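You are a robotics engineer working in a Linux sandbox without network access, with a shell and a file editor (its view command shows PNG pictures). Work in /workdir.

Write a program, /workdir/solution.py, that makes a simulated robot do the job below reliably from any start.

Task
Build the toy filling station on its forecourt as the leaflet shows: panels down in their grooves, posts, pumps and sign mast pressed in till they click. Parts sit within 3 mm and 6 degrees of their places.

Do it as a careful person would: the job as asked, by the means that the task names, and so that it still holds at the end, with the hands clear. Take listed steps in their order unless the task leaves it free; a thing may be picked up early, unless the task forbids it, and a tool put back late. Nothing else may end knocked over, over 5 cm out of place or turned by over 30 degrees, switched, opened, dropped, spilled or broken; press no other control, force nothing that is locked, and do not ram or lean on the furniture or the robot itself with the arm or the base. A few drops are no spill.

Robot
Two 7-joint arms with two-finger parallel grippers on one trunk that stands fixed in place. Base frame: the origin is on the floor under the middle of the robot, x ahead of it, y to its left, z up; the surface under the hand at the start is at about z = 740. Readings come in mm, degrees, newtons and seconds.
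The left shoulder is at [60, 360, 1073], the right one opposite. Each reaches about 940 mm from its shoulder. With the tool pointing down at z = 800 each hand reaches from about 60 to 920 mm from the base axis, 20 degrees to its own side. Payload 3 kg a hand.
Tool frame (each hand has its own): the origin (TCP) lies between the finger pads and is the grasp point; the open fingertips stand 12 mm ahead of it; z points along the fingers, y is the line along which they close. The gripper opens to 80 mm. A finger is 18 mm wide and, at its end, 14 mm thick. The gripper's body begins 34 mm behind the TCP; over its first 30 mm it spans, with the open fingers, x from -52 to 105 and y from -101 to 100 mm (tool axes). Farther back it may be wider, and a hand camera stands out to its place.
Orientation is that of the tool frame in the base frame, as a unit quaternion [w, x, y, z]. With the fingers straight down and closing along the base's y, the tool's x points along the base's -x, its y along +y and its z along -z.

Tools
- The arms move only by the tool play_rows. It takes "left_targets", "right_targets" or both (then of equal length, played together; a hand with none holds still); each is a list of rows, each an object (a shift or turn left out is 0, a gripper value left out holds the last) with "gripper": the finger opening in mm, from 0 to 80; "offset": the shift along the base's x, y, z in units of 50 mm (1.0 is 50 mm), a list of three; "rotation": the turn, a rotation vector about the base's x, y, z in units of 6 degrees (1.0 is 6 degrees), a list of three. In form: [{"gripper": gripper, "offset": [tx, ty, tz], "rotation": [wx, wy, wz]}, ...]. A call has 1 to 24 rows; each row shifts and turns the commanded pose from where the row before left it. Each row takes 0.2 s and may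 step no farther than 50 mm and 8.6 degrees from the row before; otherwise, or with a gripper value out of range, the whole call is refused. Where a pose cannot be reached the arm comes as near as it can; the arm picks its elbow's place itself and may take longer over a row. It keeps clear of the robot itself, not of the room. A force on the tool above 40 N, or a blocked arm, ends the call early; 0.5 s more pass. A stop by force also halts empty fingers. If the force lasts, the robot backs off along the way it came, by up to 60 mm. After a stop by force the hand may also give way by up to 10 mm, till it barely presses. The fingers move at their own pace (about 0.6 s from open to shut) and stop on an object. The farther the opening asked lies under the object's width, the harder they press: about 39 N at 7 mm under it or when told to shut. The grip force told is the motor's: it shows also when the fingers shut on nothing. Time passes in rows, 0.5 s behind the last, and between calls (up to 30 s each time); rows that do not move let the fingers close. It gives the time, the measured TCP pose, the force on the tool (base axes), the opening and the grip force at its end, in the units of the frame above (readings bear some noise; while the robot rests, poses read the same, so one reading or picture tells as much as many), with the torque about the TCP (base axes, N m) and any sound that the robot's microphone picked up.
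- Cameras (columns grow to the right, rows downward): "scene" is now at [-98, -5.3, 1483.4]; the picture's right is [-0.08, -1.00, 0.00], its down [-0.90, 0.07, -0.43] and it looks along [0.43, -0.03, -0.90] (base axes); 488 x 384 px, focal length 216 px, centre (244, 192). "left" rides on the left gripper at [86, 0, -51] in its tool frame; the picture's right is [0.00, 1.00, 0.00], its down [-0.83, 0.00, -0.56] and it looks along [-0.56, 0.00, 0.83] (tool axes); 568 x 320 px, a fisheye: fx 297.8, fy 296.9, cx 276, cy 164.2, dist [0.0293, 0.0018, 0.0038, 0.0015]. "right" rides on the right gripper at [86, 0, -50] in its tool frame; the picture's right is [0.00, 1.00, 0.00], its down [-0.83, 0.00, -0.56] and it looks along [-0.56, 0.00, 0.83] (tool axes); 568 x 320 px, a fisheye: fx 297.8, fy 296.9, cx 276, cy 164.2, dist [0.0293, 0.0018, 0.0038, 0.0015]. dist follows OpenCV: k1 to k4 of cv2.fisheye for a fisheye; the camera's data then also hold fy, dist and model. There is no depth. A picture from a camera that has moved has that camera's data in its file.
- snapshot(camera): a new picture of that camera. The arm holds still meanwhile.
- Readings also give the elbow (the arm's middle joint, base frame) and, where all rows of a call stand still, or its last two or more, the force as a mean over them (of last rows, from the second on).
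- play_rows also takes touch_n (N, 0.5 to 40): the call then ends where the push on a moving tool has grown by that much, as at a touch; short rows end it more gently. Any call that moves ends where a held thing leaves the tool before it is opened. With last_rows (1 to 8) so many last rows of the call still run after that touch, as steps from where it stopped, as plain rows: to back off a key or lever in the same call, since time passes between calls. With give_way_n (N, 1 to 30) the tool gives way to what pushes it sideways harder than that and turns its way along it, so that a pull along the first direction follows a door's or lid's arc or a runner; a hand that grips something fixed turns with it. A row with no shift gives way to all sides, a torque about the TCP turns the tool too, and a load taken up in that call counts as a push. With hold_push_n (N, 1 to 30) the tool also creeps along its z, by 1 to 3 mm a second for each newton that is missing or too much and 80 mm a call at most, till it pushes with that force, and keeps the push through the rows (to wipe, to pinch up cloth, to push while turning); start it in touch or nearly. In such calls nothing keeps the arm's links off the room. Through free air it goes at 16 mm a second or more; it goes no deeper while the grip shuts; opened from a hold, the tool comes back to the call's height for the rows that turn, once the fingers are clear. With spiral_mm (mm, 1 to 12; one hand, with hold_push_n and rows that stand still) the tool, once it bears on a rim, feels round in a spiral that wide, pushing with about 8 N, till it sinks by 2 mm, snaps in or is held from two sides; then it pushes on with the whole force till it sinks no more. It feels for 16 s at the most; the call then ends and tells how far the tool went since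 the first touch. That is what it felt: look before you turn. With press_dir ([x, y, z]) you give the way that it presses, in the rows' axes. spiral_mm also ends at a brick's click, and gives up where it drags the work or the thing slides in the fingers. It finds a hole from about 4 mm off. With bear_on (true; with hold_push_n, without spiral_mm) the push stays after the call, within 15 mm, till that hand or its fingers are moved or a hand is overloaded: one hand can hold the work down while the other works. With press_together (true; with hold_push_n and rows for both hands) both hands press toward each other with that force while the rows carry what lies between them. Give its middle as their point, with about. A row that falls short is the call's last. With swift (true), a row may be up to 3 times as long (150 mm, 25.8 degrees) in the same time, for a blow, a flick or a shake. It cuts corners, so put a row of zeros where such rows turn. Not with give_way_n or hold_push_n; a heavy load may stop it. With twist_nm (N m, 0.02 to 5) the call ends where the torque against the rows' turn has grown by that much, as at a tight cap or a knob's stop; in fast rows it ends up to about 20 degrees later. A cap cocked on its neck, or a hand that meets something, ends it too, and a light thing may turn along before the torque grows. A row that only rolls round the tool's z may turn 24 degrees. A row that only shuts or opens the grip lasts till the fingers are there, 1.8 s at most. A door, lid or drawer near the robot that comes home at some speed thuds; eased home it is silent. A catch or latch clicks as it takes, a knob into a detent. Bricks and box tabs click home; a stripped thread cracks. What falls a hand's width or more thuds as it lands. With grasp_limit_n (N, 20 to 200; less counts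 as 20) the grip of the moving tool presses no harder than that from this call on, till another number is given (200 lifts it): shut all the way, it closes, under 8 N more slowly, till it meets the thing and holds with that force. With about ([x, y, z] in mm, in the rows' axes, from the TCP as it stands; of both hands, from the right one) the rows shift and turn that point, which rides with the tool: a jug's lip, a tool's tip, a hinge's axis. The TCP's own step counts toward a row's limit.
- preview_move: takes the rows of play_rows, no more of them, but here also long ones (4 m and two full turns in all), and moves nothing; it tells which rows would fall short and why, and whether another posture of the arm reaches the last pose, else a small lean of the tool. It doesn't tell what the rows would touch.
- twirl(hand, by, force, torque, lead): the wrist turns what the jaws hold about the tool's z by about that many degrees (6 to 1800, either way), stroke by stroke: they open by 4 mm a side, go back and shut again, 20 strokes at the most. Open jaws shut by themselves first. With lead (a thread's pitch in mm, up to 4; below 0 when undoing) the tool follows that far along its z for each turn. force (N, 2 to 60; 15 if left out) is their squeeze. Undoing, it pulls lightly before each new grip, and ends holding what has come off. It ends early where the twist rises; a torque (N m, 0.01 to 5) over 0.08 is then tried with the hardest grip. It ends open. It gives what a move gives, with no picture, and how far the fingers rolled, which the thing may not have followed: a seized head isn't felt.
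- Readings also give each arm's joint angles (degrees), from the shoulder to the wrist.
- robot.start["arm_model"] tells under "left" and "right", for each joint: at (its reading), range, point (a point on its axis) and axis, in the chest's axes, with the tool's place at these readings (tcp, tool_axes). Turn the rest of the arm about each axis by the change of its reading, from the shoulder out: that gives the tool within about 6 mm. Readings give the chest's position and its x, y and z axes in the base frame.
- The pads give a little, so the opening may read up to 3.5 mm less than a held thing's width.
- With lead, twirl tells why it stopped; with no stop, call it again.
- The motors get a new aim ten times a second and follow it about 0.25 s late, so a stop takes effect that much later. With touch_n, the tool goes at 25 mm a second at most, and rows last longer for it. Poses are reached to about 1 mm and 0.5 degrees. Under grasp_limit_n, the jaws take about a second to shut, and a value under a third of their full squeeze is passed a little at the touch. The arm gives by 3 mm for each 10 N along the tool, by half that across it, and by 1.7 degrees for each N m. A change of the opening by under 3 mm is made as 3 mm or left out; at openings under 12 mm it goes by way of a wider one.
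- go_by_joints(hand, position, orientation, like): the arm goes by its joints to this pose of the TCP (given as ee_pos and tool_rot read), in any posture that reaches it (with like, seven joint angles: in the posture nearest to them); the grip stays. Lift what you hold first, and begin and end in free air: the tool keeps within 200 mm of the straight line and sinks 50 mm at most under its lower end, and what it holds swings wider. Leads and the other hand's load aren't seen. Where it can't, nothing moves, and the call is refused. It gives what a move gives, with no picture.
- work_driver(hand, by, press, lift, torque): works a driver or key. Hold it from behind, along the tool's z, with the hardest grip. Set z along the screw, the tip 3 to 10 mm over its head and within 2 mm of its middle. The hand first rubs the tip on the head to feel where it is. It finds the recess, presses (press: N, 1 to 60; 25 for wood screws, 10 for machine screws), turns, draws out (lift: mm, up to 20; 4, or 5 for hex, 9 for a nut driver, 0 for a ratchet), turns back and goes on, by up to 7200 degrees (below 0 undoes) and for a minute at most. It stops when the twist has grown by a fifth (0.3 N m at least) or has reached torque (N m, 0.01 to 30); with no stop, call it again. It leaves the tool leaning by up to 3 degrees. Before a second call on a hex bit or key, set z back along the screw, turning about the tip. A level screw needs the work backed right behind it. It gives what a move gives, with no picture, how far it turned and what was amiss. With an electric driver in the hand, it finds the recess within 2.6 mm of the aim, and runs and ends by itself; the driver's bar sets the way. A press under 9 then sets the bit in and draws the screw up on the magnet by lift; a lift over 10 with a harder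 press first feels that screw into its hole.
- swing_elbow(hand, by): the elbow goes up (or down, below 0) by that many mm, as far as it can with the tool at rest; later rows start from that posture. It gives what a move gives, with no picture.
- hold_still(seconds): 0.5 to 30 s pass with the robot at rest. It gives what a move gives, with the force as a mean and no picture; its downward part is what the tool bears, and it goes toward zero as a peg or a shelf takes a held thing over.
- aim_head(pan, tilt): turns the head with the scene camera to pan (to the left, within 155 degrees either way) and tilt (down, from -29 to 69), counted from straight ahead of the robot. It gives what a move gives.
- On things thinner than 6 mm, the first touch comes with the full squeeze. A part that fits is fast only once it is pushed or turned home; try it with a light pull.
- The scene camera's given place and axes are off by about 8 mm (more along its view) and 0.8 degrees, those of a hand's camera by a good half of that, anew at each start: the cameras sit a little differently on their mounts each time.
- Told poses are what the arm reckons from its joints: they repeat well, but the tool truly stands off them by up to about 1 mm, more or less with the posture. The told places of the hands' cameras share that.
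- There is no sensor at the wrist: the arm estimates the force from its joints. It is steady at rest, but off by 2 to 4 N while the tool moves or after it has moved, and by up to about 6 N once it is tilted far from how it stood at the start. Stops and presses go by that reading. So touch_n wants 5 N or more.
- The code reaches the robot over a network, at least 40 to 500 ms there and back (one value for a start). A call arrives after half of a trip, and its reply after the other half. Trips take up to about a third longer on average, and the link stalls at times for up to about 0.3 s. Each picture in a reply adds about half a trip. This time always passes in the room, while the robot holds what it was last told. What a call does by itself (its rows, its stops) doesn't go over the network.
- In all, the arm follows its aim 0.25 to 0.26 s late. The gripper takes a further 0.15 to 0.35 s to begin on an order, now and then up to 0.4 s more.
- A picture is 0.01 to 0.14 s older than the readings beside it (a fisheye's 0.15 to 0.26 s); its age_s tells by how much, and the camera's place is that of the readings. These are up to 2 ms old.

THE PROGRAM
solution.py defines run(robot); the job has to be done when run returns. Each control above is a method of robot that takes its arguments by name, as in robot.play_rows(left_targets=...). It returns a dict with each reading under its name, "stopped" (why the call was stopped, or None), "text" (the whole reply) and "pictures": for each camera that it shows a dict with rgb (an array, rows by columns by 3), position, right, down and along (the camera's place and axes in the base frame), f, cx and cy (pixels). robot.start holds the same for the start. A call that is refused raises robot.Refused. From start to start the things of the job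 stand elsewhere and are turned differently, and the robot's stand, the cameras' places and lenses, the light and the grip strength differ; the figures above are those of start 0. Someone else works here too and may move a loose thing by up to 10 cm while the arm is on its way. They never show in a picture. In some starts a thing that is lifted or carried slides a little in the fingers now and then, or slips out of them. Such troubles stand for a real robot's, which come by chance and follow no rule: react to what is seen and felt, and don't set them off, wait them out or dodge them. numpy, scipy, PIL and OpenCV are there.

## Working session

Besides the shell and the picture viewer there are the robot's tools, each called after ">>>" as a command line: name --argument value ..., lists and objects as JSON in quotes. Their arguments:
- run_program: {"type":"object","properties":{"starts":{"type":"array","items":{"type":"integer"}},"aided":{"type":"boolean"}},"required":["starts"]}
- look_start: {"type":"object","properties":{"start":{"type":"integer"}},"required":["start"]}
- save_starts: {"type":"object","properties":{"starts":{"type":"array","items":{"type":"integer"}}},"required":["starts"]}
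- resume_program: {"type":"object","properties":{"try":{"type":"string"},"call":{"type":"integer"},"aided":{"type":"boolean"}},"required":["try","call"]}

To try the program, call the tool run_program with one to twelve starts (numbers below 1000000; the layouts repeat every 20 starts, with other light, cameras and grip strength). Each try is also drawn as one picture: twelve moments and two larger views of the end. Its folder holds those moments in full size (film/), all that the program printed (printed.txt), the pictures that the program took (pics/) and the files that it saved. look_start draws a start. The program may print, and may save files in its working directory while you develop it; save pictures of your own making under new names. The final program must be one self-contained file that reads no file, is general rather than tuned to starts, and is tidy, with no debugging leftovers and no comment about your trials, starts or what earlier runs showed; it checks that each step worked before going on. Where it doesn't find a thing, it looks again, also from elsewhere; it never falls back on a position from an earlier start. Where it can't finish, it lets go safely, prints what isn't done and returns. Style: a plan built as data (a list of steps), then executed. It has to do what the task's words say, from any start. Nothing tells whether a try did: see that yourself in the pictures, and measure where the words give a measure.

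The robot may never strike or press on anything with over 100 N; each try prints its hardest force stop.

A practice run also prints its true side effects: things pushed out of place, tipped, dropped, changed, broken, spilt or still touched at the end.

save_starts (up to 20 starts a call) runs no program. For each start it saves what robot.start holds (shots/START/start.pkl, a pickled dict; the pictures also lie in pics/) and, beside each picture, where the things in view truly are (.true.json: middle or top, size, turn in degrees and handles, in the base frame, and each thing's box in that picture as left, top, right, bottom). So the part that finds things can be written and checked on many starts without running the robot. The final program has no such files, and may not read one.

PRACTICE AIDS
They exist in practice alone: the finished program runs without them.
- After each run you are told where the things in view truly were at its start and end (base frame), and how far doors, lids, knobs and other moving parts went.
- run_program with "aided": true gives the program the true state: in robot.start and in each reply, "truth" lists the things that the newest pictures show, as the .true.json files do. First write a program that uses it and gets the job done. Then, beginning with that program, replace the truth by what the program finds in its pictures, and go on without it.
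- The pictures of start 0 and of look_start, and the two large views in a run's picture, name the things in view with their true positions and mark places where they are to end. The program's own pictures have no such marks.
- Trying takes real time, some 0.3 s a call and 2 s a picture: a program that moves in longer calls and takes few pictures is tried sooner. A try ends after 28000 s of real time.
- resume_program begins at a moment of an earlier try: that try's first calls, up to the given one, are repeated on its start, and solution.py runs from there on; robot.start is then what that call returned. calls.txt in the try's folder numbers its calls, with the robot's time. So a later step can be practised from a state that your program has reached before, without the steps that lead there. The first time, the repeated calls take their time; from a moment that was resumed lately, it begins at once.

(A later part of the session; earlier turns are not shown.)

```bash
cd /workdir; mkdir -p dev; cat > dev/base0.py <<'E'
import numpy as np, cv2, json, pickle
from scipy.spatial.transform import Rotation as Rot
def q2R(q): return Rot.from_quat([q[1],q[2],q[3],q[0]]).as_matrix()
def R2q(R):
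    x,y,z,w=Rot.from_matrix(R).as_quat(); return [float(w),float(x),float(y),float(z)]
def Rx(a): return Rot.from_euler('x',a,degrees=True).as_matrix()
def Ry(a): return Rot.from_euler('y',a,degrees=True).as_matrix()
def Rz(a): return Rot.from_euler('z',a,degrees=True).as_matrix()
DOWN=np.diag([-1.,1,-1])
class R:
    def __init__(s,robot):
        s.r=robot; s.last=robot.start; s.n=0; s.log=[]
    def pose(s,h): return np.array(s.last[h+'_ee_pos'],float),q2R(s.last[h+'_tool_rot'])
    def rows(s,h,p,Rm,step=45,ang=8,grip=None,n=None):
        p0,R0=s.pose(h)
        d=np.array(p,float)-p0; w=Rot.from_matrix(Rm@R0.T).as_rotvec(degrees=True)
        n=n or max(1,int(np.ceil(max(np.linalg.norm(d)/step,np.linalg.norm(w)/ang))))
        row={'offset':(d/n/50).tolist(),'rotation':(w/n/6).tolist()}
        if grip is not None: row['gripper']=grip
        return [dict(row) for _ in range(n)]
    def play(s,h,rows,**k):
        for i in range(0,len(rows),24):
            s.last=s.r.play_rows(**{h+'_targets':rows[i:i+24]},**k)
            if s.last['stopped']: print('STOP',s.last['stopped']); break
        return s.last
    def move(s,h,p,Rm=None,step=45,ang=8,grip=None,**k):
        if Rm is None: Rm=s.pose(h)[1]
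        o=s.play(h,s.rows(h,p,Rm,step,ang,grip),**k)
        p1,R1=s.pose(h)
        print('move',h,np.round(p,1),'err',np.round(p1-p,1),round(np.degrees(Rot.from_matrix(Rm@R1.T).magnitude()),2),'F',o[h+'_ft_force'],'t',o['t'],list(o.get('pictures',{})))
        return o
    def snap(s,c,tag=''):
        o=s.r.snapshot(camera=c)
        s.log.append((tag,c,o))
        return o
    def save(s):
        pickle.dump(s.log,open('log.pkl','wb'))
    def camto(s,h,target,dist,Rm):
        along=Rm@np.array([-0.56,0,0.83]); along/=np.linalg.norm(along)
        cam=np.array(target)-dist*along
        return cam-Rm@np.array([86,0,-50.5])
E
cat dev/base0.py > solution.py; cat >> solution.py <<'E'
def run(robot):
    r=R(robot)
    o=r.move('left',[450,300,1050],DOWN)
    print(o['text']); print(o.keys())
    # leaflet
    n=Rz(-8)@np.array([1,0,0])
    Rm=Rz(-8)@Ry(-22)@DOWN
    c=np.array([757,-16,873.])
    p=r.camto('right',c,330,Rm); r.move('right',p,Rm); o=r.snap('right'); print(o['text'])
    up=Rz(-8)@np.array([0.55,0,0.83]); lf=Rz(-8)@np.array([0,1,0])
    for v in (70,0,-75):
        for u in ((-150,-50,50,150) if v!=0 else (150,50,-50,-150)):
            t=c+up*v+lf*u
            p=r.camto('right',t,165,Rm); r.move('right',p,Rm); r.snap('right')
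    r.move('right',[450,-100,1000],DOWN)
    r.save()
E
```

```text
(no output)
```

>>> run_program --starts '[0]' --aided true

```text
start 0: the program ran to its end; ended at 27 s after 28 calls; force stops 0; side effects: none; picture: runs/003_start0/film.png
truly, at the start (base frame, mm): red door panel middle [450.0, 200.0, 782.0], turned -90.0 degrees; blue window panel middle [450.0, 300.0, 782.0], turned -90.0 degrees; yellow wall panel middle [535.0, 200.0, 782.0], turned -90.0 degrees; red shop roof middle [485.0, -409.0, 762.0], turned 171.0 degrees; black toy ramp middle [304.0, 8.0, 758.0], turned -175.0 degrees; grooved post middle [360.0, 175.0, 792.0], turned -90.0 degrees; grooved post middle [360.0, 230.0, 792.0], turned -90.0 degrees; grooved post middle [360.0, 285.0, 792.0], turned -90.0 degrees; grooved post middle [360.0, 340.0, 792.0], turned -90.0 degrees; red toy fuel pump middle [533.0, -190.0, 762.0], turned -87.0 degrees; green toy fuel pump middle [333.0, -182.0, 758.0], turned 80.0 degrees; yellow sign mast middle [489.0, -195.0, 755.0], turned -158.0 degrees; filling station kit board middle [440.0, -30.0, 752.0], turned -90.0 degrees; toy forecourt middle [455.0, -16.0, 755.0], turned -90.0 degrees; filling station leaflet middle [757.0, -16.0, 873.0], turned -98.0 degrees
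truly, at the end (base frame, mm): red door panel middle [450.0, 200.0, 782.0], turned -90.0 degrees; blue window panel middle [450.0, 300.0, 782.0], turned -90.0 degrees; yellow wall panel middle [535.0, 200.0, 782.0], turned -90.0 degrees; red shop roof middle [485.0, -409.0, 762.0], turned 171.0 degrees; black toy ramp middle [304.0, 8.0, 758.0], turned -175.0 degrees; grooved post middle [360.0, 175.0, 792.0], turned -90.0 degrees; grooved post middle [360.0, 230.0, 792.0], turned -90.0 degrees; grooved post middle [360.0, 285.0, 792.0], turned -90.0 degrees; grooved post middle [360.0, 340.0, 792.0], turned -90.0 degrees; red toy fuel pump middle [533.0, -190.0, 762.0], turned -87.0 degrees; green toy fuel pump middle [333.0, -182.0, 758.0], turned 80.0 degrees; yellow sign mast middle [489.0, -195.0, 755.0], turned -158.0 degrees; toy forecourt middle [455.0, -16.0, 755.0], turned -90.0 degrees; filling station kit board middle [440.0, -30.0, 752.0], turned -90.0 degrees; filling station leaflet middle [757.0, -16.0, 873.0], turned -98.0 degrees; red t-shirt middle [733.0, 452.0, 772.0], its own corners (two of the hem, then the upper outer ends) [[654.0, 447.0, 741.0], [726.0, 456.0, 741.0], [782.0, 353.0, 741.0], [678.0, 528.0, 741.0]], the middle of its top edge [816.0, 430.0, 745.0], 20% lying open
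 -0.3] 0.11 F [-1.7, 0.0, -1.1] t 2.4 []
t: 2.4
left_ee_pos: [450.0, 299.7, 1049.7]
left_tool_rot: [0.001, 0.0, 1.0, 0.0]
left_ft_force: [-1.7, 0.0, -1.1]
left_wrist_torque: [-0.07, -0.46, -0.15]
left_finger_gap: 80.0
left_grip_force: 0.1
left_joint angles: [12.1, -25.5, -3.2, 148.1, -1.6, 57.4, 10.2]
left_elbow: [-0.2, 378.1, 1393.9]
right_ee_pos: [526.6, -264.8, 997.6]
right_tool_rot: [0.0, -0.001, 1.0, 0.0]
right_ft_force: [-0.2, -0.5, 0.6]
right_wrist_torque: [0.08, -0.02, 0.06]
right_finger_gap: 80.0
right_grip_force: 0.1
right_joint angles: [5.9, -6.6, 5.6, 138.0, 0.8, 48.7, 10.8]
right_elbow: [104.1, -346.9, 1395.9]
left joints allow a turn about the tool's z of: [270.0, -160.0]
chest position: [-0.1, 0.1, 1072.9]
chest axes: [[1.0, 0.0, 0.0], [0.0, 1.0, 0.0], [0.0, 0.0, 1.0]]
head pan, tilt: [-4.5, 64.2]
dict_keys(['stopped', 'text', 't', 'left_ee_pos', 'left_tool_rot', 'left_ft_force', 'left_wrist_torque', 'left_finger_gap', 'left_grip_force', 'left_joint angles', 'left_elbow', 'right_ee_pos', 'right_tool_rot', 'right_ft_force', 'right_wrist_torque', 'right_finger_gap', 'right_grip_force', 'right_joint angles', 'right_elbow', "left joints allow a turn about the tool's z of", 'chest position', 'chest axes', 'head pan, tilt', 'truth', 'pictures'])
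move right [ 583.8    8.3 1042.9] err [-0.3 -0.1  0.3] 0.39 F [-1.6, 0.2, 2.0] t 4.5 []
taken
move right [ 736.5 -164.6 1008.7] err [0.2 0.3 0.7] 0.07 F [-1.4, 0.8, 2.0] t 6.6 []
move right [ 750.4  -65.6 1008.7] err [ 0.9 -1.1  0.1] 0.27 F [1.2, -1.9, 1.2] t 8.1 []
move right [ 764.3   33.5 1008.7] err [-0.5  0.2 -1. ] 0.48 F [0.2, -1.1, 2.0] t 9.6 []
move right [ 778.2  132.5 1008.7] err [ -4.6 -25.   -0.1] 0.39 F [-0.2, 0.2, 0.9] t 11.6 []
move right [740.1 137.8 950.6] err [ 0.3 -0.2 -0.3] 0.26 F [-1.0, -0.1, 1.1] t 12.9 []
move right [726.2  38.8 950.6] err [-0.5  0.5  0.4] 0.58 F [-1.3, 0.6, -0.2] t 14.4 []
move right [712.3 -60.2 950.6] err [ 0.3 -0.4  0.8] 0.08 F [0.0, 0.8, 0.2] t 16.0 []
move right [ 698.3 -159.2  950.6] err [-0.1  0.6 -0.2] 0.07 F [-0.3, 1.7, 1.1] t 17.5 []
move right [ 657.5 -153.5  888.4] err [-0.5  0.1 -0.7] 0.26 F [-0.4, 1.6, 1.9] t 18.8 []
move right [671.4 -54.5 888.4] err [ 1.  -0.1  0.1] 0.45 F [-0.6, -2.1, 1.7] t 20.4 []
move right [685.3  44.6 888.4] err [-0.  -1.2  0.4] 0.32 F [0.0, -0.1, 1.2] t 22.0 []
move right [699.3 143.6 888.4] err [-0.6  1.3  0.3] 0.28 F [0.1, 0.4, 0.4] t 23.7 []
move right [ 450 -100 1000] err [ 0.6 -0.3 -0.1] 0.47 F [-0.2, 0.9, 1.4] t 27.1 []
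```

```bash
cd /workdir; ls runs/003_start0 runs/003_start0/pics; cat runs/003_start0/calls.txt | head; cat > dev/mont.py <<'E'
import sys
from PIL import Image
# mont.py out cols scale rot files...
out,cols,sc,rot=sys.argv[1],int(sys.argv[2]),float(sys.argv[3]),int(sys.argv[4])
ims=[Image.open(f).convert('RGB') for f in sys.argv[5:]]
ims=[i.rotate(rot,expand=True).resize((int(i.width*sc),int(i.height*sc)),Image.BICUBIC) for i in ims]
w=max(i.width for i in ims);h=max(i.height for i in ims)
W=Image.new('RGB',(w*cols,h*((len(ims)+cols-1)//cols)))
for k,i in enumerate(ims): W.paste(i,(w*(k%cols),h*(k//cols)))
W.save(out)
E
python3 dev/mont.py /tmp/m.png 1 2.5 180 $(ls runs/003_start0/pics/*right.png | sed -n 2p)
```

```text
runs/003_start0:
calls.txt
film
film.png
log.pkl
pics
printed.txt
solution.py

runs/003_start0/pics:
000_left.json
000_left.png
000_right.json
000_right.png
000_scene.json
000_scene.png
003_right.json
003_right.png
006_right.json
006_right.png
008_right.json
008_right.png
010_right.json
010_right.png
013_right.json
013_right.png
015_right.json
015_right.png
017_right.json
017_right.png
019_right.json
019_right.png
022_right.json
022_right.png
024_right.json
024_right.png
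026_right.json
026_right.png
028_right.json
028_right.png
031_right.json
031_right.png
1 2.4 s play_rows
2 4.5 s play_rows
3 4.6 s snapshot
4 6.6 s play_rows
5 6.7 s snapshot
6 8.1 s play_rows
7 8.3 s snapshot
8 9.6 s play_rows
9 9.8 s snapshot
10 11.6 s play_rows
```

View /tmp/m.png

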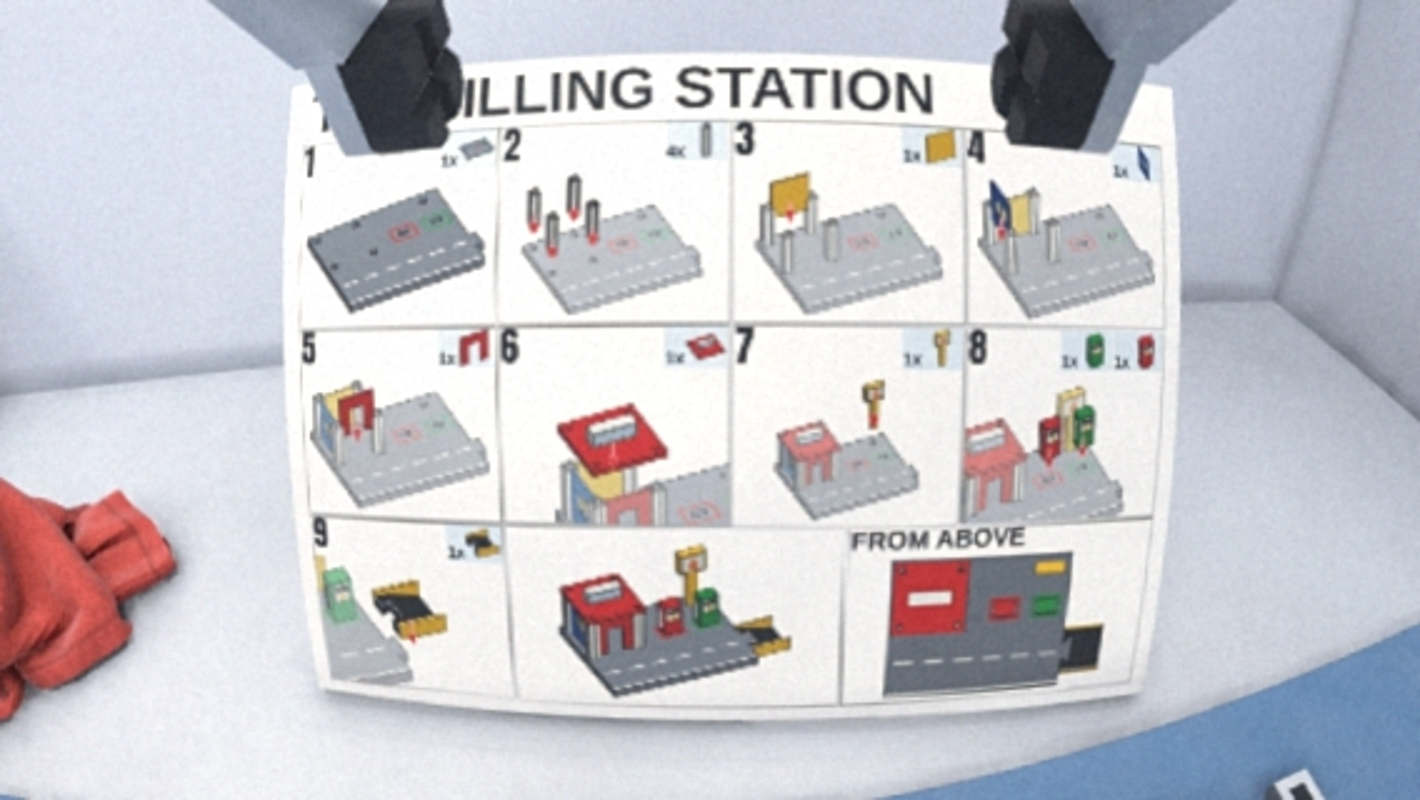

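```bash
cd /workdir; F=($(ls runs/003_start0/pics/*right.png)); python3 dev/mont.py /tmp/m1.png 2 1.7 180 ${F[5]} ${F[4]} ${F[3]} ${F[2]};  python3 dev/mont.py /tmp/m2.png 2 1.7 180 ${F[6]} ${F[7]} ${F[8]} ${F[9]};  python3 dev/mont.py /tmp/m3.png 2 1.7 180 ${F[13]} ${F[12]} ${F[11]} ${F[10]}
```

```text
(no output)
```

View /tmp/m1.png

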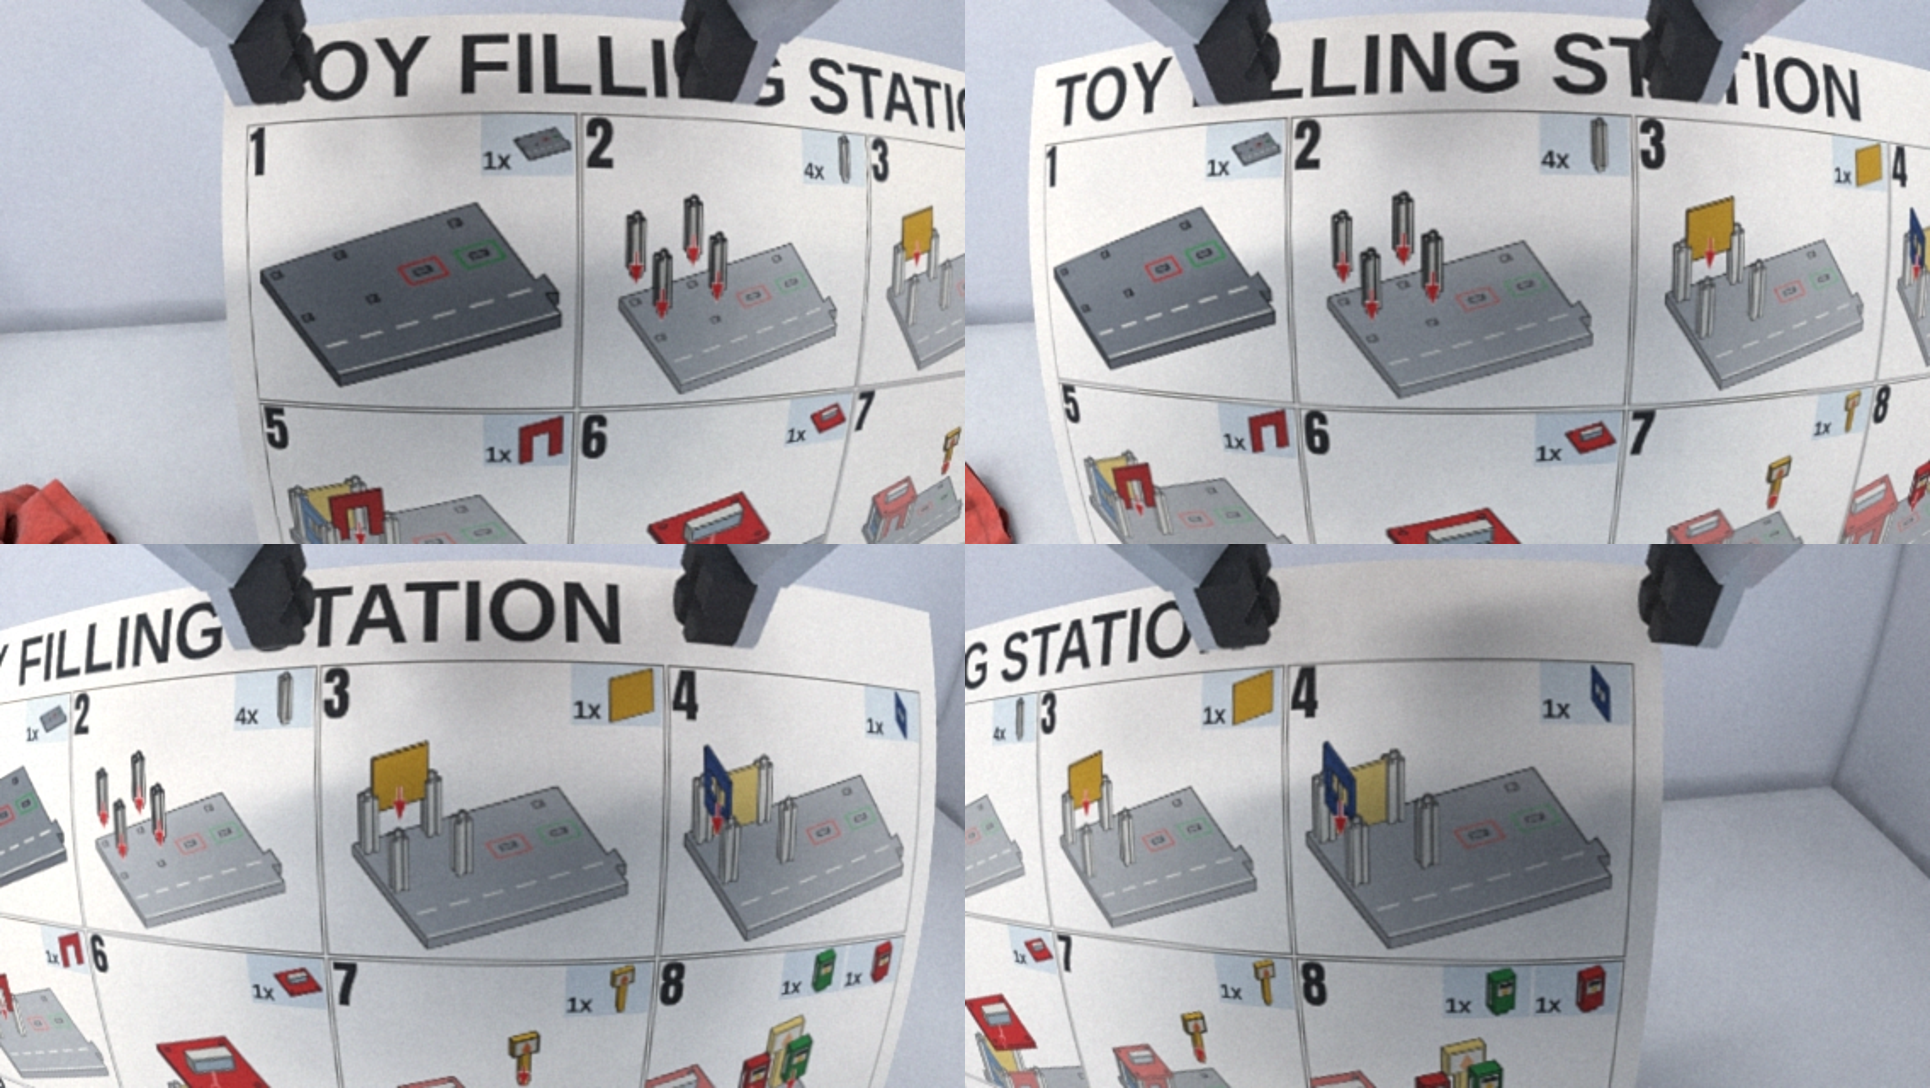

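View /tmp/m3.png

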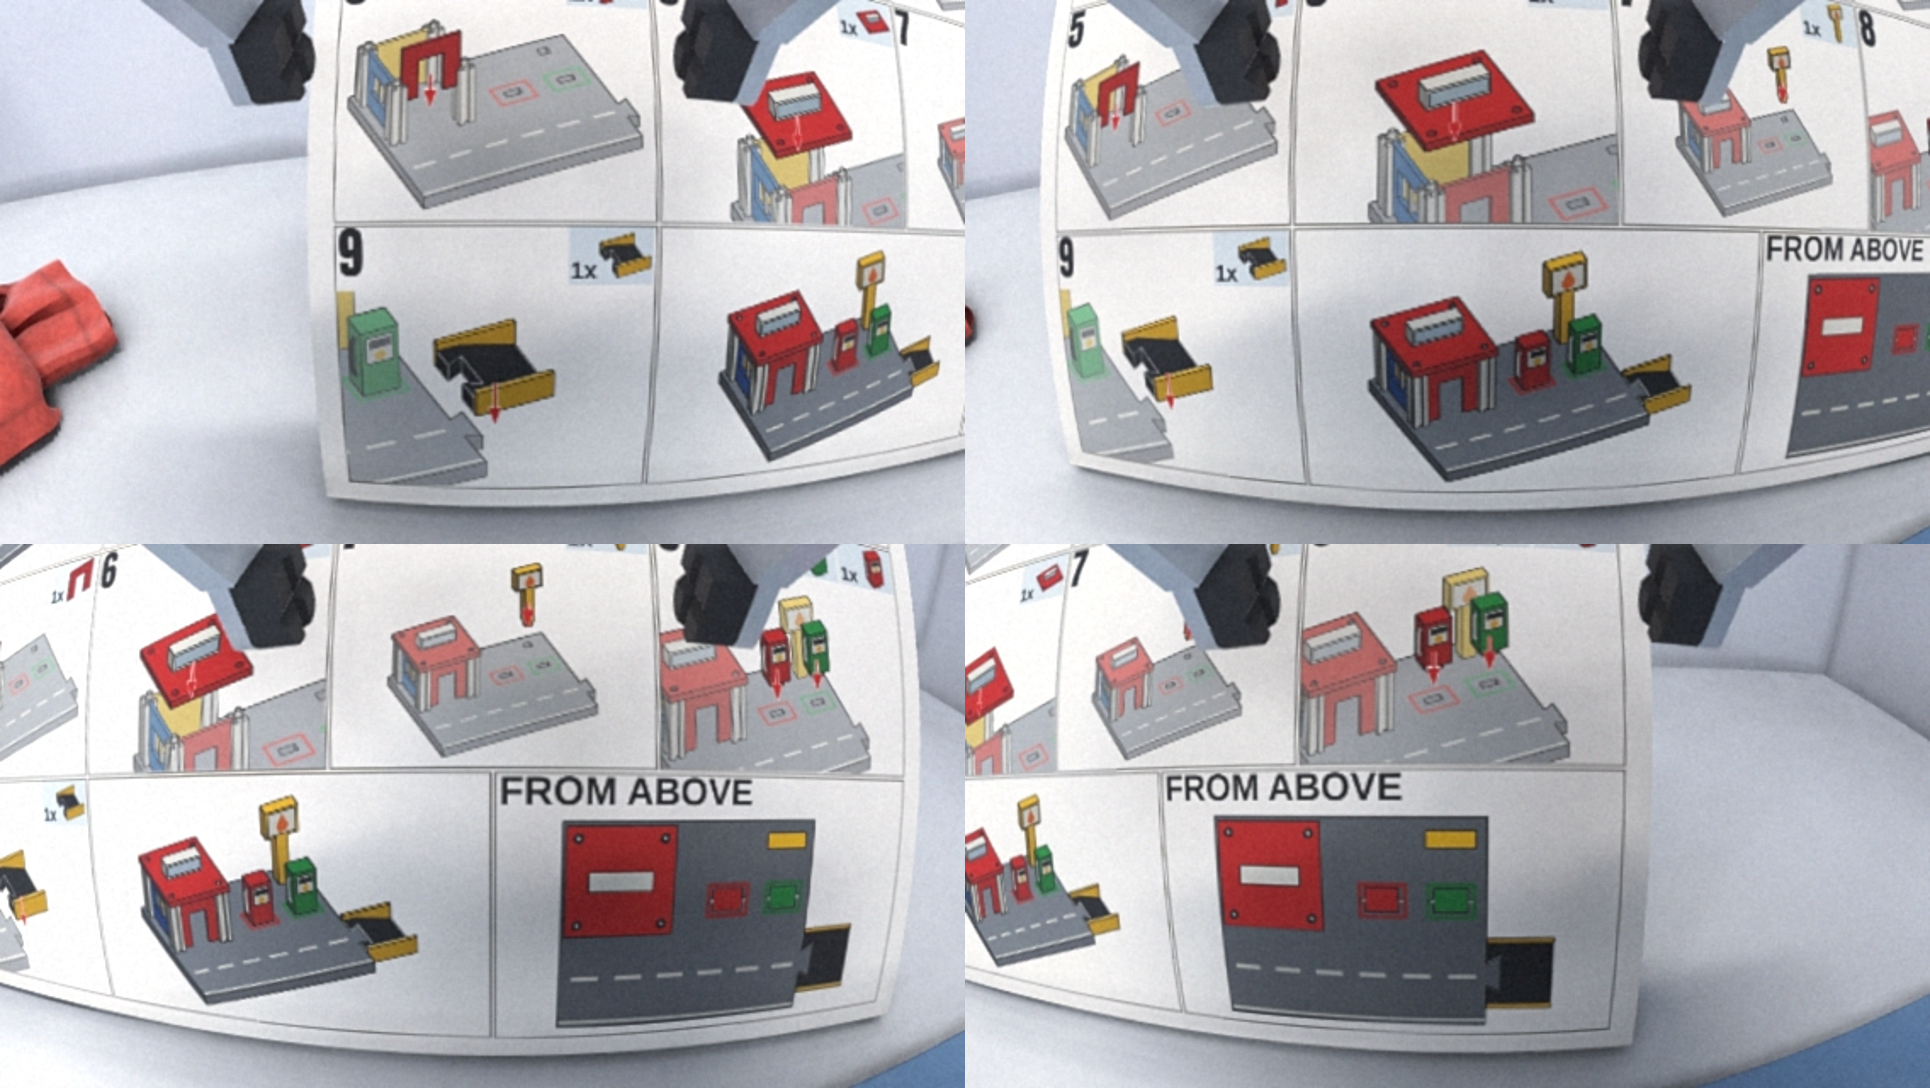

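```bash
cd /workdir; cat dev/base0.py > solution.py; cat >> solution.py <<'E'
def run(robot):
    r=R(robot)
    def look(h,t,d,yaw=0,tilt=34,tag=''):
        Rm=Rz(yaw)@Ry(tilt)@DOWN
        p=r.camto(h,t,d,Rm); r.move(h,p,Rm); r.snap(h,tag)
    r.move('left',[450,330,1050],DOWN)
    look('right',[455,-16,762],260,0,34,'court')
    look('right',[490,45,762],140,0,34,'court')
    look('right',[490,-80,762],140,0,34,'court')
    look('right',[400,-120,762],140,0,34,'court')
    look('right',[400,-130,762],140,60,0,'tab')
    look('right',[304,8,758],135,0,34,'ramp')
    look('right',[304,8,758],135,60,0,'ramp')
    look('right',[304,8,758],135,-60,0,'ramp')
    look('right',[333,-182,758],130,0,34,'green')
    look('right',[333,-182,758],135,60,0,'green')
    look('right',[333,-182,758],135,-80,0,'green')
    look('right',[510,-190,758],140,0,34,'redmast')
    look('right',[510,-190,758],140,0,0,'redmast')
    look('right',[510,-190,758],140,80,0,'redmast')
    look('right',[510,-190,758],140,-80,0,'redmast')
    look('right',[485,-409,762],150,0,34,'roof')
    look('right',[485,-409,762],150,0,0,'roof')
    look('right',[485,-409,762],150,80,0,'roof')
    look('right',[440,-270,750],260,0,34,'right')
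    r.move('right',[450,-300,1000],DOWN)
    look('left',[440,260,780],280,0,34,'left')
    look('left',[360,202,830],130,0,34,'posts')
    look('left',[360,202,810],150,0,0,'posts')
    look('left',[360,175,790],160,30,-25,'posts')
    look('left',[450,200,800],150,0,0,'door')
    look('left',[450,300,800],150,0,0,'window')
    look('left',[535,200,800],150,0,0,'wall')
    look('left',[535,200,800],150,-60,0,'wall')
    look('left',[490,200,810],140,0,34,'wall')
    r.move('left',[450,330,1050],DOWN)
    r.save()
E
```

```text
(no output)
```

>>> run_program --starts '[0]' --aided true

```text
start 0: the program ran to its end; ended at 83 s after 59 calls; force stops 0; side effects: none; picture: runs/004_start0/film.png
truly, at the start (base frame, mm): red door panel middle [450.0, 200.0, 782.0], turned -90.0 degrees; blue window panel middle [450.0, 300.0, 782.0], turned -90.0 degrees; yellow wall panel middle [535.0, 200.0, 782.0], turned -90.0 degrees; red shop roof middle [485.0, -409.0, 762.0], turned 171.0 degrees; black toy ramp middle [304.0, 8.0, 758.0], turned -175.0 degrees; grooved post middle [360.0, 175.0, 792.0], turned -90.0 degrees; grooved post middle [360.0, 230.0, 792.0], turned -90.0 degrees; grooved post middle [360.0, 285.0, 792.0], turned -90.0 degrees; grooved post middle [360.0, 340.0, 792.0], turned -90.0 degrees; red toy fuel pump middle [533.0, -190.0, 762.0], turned -87.0 degrees; green toy fuel pump middle [333.0, -182.0, 758.0], turned 80.0 degrees; yellow sign mast middle [489.0, -195.0, 755.0], turned -158.0 degrees; filling station kit board middle [440.0, -30.0, 752.0], turned -90.0 degrees; toy forecourt middle [455.0, -16.0, 755.0], turned -90.0 degrees; filling station leaflet middle [757.0, -16.0, 873.0], turned -98.0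 degrees
truly, at the end (base frame, mm): red door panel middle [450.0, 200.0, 782.0], turned -90.0 degrees; blue window panel middle [450.0, 300.0, 782.0], turned -90.0 degrees; yellow wall panel middle [535.0, 200.0, 782.0], turned -90.0 degrees; red shop roof middle [485.0, -409.0, 762.0], turned 171.0 degrees; black toy ramp middle [304.0, 8.0, 758.0], turned -175.0 degrees; grooved post middle [360.0, 175.0, 792.0], turned -90.0 degrees; grooved post middle [360.0, 230.0, 792.0], turned -90.0 degrees; grooved post middle [360.0, 285.0, 792.0], turned -90.0 degrees; grooved post middle [360.0, 340.0, 792.0], turned -90.0 degrees; red toy fuel pump middle [533.0, -190.0, 762.0], turned -87.0 degrees; green toy fuel pump middle [333.0, -182.0, 758.0], turned 80.0 degrees; yellow sign mast middle [489.0, -195.0, 755.0], turned -158.0 degrees; filling station kit board middle [440.0, -30.0, 752.0], turned -90.0 degrees; toy forecourt middle [455.0, -16.0, 755.0], turned -90.0 degrees; red t-shirt middle [733.0, 452.0, 772.0], its own corners (two of the hem, then the upper outer ends) [[654.0, 447.0, 741.0], [726.0, 456.0, 741.0], [782.0, 353.0, 741.0], [678.0, 528.0, 741.0]], the middle of its top edge [816.0, 430.0, 745.0], 20% lying open
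4.3 []
move right [533.  45. 812.] err [0.7 0.2 0.1] 0.22 F [0.6, 0.6, 1.4] t 6.0 []
move right [533. -80. 812.] err [-0.6 -0.9  0.2] 0.47 F [-0.6, 0.7, 0.8] t 7.5 []
move right [ 443. -120.  812.] err [ 0.2  0.9 -1. ] 0.27 F [0.7, 1.6, 1.6] t 9.0 []
move right [ 403.8 -123.3  827.6] err [-0.3 -0.4  0.3] 0.28 F [0.8, 0.4, 0.1] t 11.7 []
move right [347.   8. 803.] err [ 0.1 -0.5 -0.9] 0.6 F [-0.1, 0.6, -0.1] t 14.4 []
move right [309.2  17.1 819.4] err [ 0.3  0.3 -0. ] 0.63 F [0.2, -0.3, 1.0] t 17.3 []
move right [309.2  -1.1 819.4] err [ 0.7 -0.6  0.1] 0.58 F [-0.3, 1.2, 0.9] t 21.4 []
move right [ 376. -182.  798.] err [-0.7  0.   0.5] 0.36 F [-0.4, 1.2, 0.5] t 24.1 []
move right [ 338.2 -172.9  819.4] err [-0.7  0.5 -0.2] 0.36 F [-2.0, 0.8, 0.9] t 26.9 []
move right [ 334.8 -192.3  819.4] err [ 2.  -0.2 -0.5] 0.37 F [0.4, -0.3, 1.1] t 31.4 []
move right [ 553. -190.  808.] err [ 0.3 -0.5  0.3] 0.69 F [-1.4, 1.3, 0.8] t 34.5 []
move right [ 517.7 -190.   823.6] err [-0.3  0.1 -0.1] 0.41 F [-0.1, 0.3, 0.7] t 36.5 []
move right [ 511.3 -182.4  823.6] err [-0.1 -0.1 -0.6] 0.24 F [-1.3, 0.0, -0.5] t 39.6 []
move right [ 511.3 -197.6  823.6] err [-0.3  0.5 -0.7] 0.38 F [-2.1, -1.8, 2.1] t 44.7 []
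move right [ 528. -409.  822.] err [-0.7 -0.2  0.2] 0.24 F [0.1, 1.4, 1.7] t 48.0 []
move right [ 487.1 -409.   835.8] err [ 0.3  0.1 -0.3] 0.26 F [-0.2, -0.6, -1.6] t 49.9 []
move right [ 485.4 -406.9  835.8] err [ 0.4  0.2 -0.1] 0.51 F [-0.5, -0.3, -0.2] t 53.0 []
move right [ 483. -270.  920.] err [-1.3  0.3  0.3] 0.31 F [-0.3, -0.2, 1.2] t 56.1 []
move right [ 450 -300 1000] err [ 0.9 -0.8 -0.9] 0.34 F [-2.4, -0.3, -0.4] t 58.3 []
move left [483. 260. 970.] err [-0.  -0.8 -0.1] 0.13 F [-1.6, -1.7, 0.6] t 60.0 []
move left [403. 202. 870.] err [-0.1  2.3  0.1] 0.13 F [-0.5, -3.4, 1.0] t 62.5 []
move left [362.1 202.  883.8] err [-0.4 -1.   0.4] 0.43 F [-1.4, 0.6, -1.1] t 64.4 []
move left [327.2 156.1 863. ] err [ 0.4 -0.6  0. ] 0.26 F [0.7, 1.2, -2.4] t 69.0 []
move left [452.1 200.  873.8] err [-0.5 -0.5  0.5] 0.16 F [-1.6, -0.1, -0.4] t 71.2 []
move left [452.1 300.  873.8] err [-0.2  0.6 -0.6] 0.16 F [-0.7, -1.2, -1.1] t 72.7 []
move left [537.1 200.  873.8] err [-0.2 -0.1  0.1] 0.43 F [-2.1, 0.3, -2.1] t 74.5 []
move left [536.1 198.2 873.8] err [0.8 0.2 0.3] 0.11 F [-0.6, -0.5, -0.7] t 77.0 []
move left [533. 200. 860.] err [ 0.1  0.9 -0.6] 0.21 F [-1.8, -4.0, -0.6] t 80.5 []
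move left [ 450  330 1050] err [-0.7 -0.8 -0.3] 0.47 F [2.1, -0.1, -1.3] t 82.6 []
```

```bash
cd /workdir; F=($(ls runs/004_start0/pics/*.png | tail -n +4)); echo ${#F[@]}; python3 dev/mont.py /tmp/m1.png 2 1.6 180 ${F[@]:0:6};  python3 dev/mont.py /tmp/m2.png 2 1.6 180 ${F[@]:6:6};  python3 dev/mont.py /tmp/m3.png 2 1.6 180 ${F[@]:12:6}; python3 dev/mont.py /tmp/m4.png 2 1.6 180 ${F[@]:18:6};python3 dev/mont.py /tmp/m5.png 2 1.6 180 ${F[@]:24:6}
```

```text
28
```

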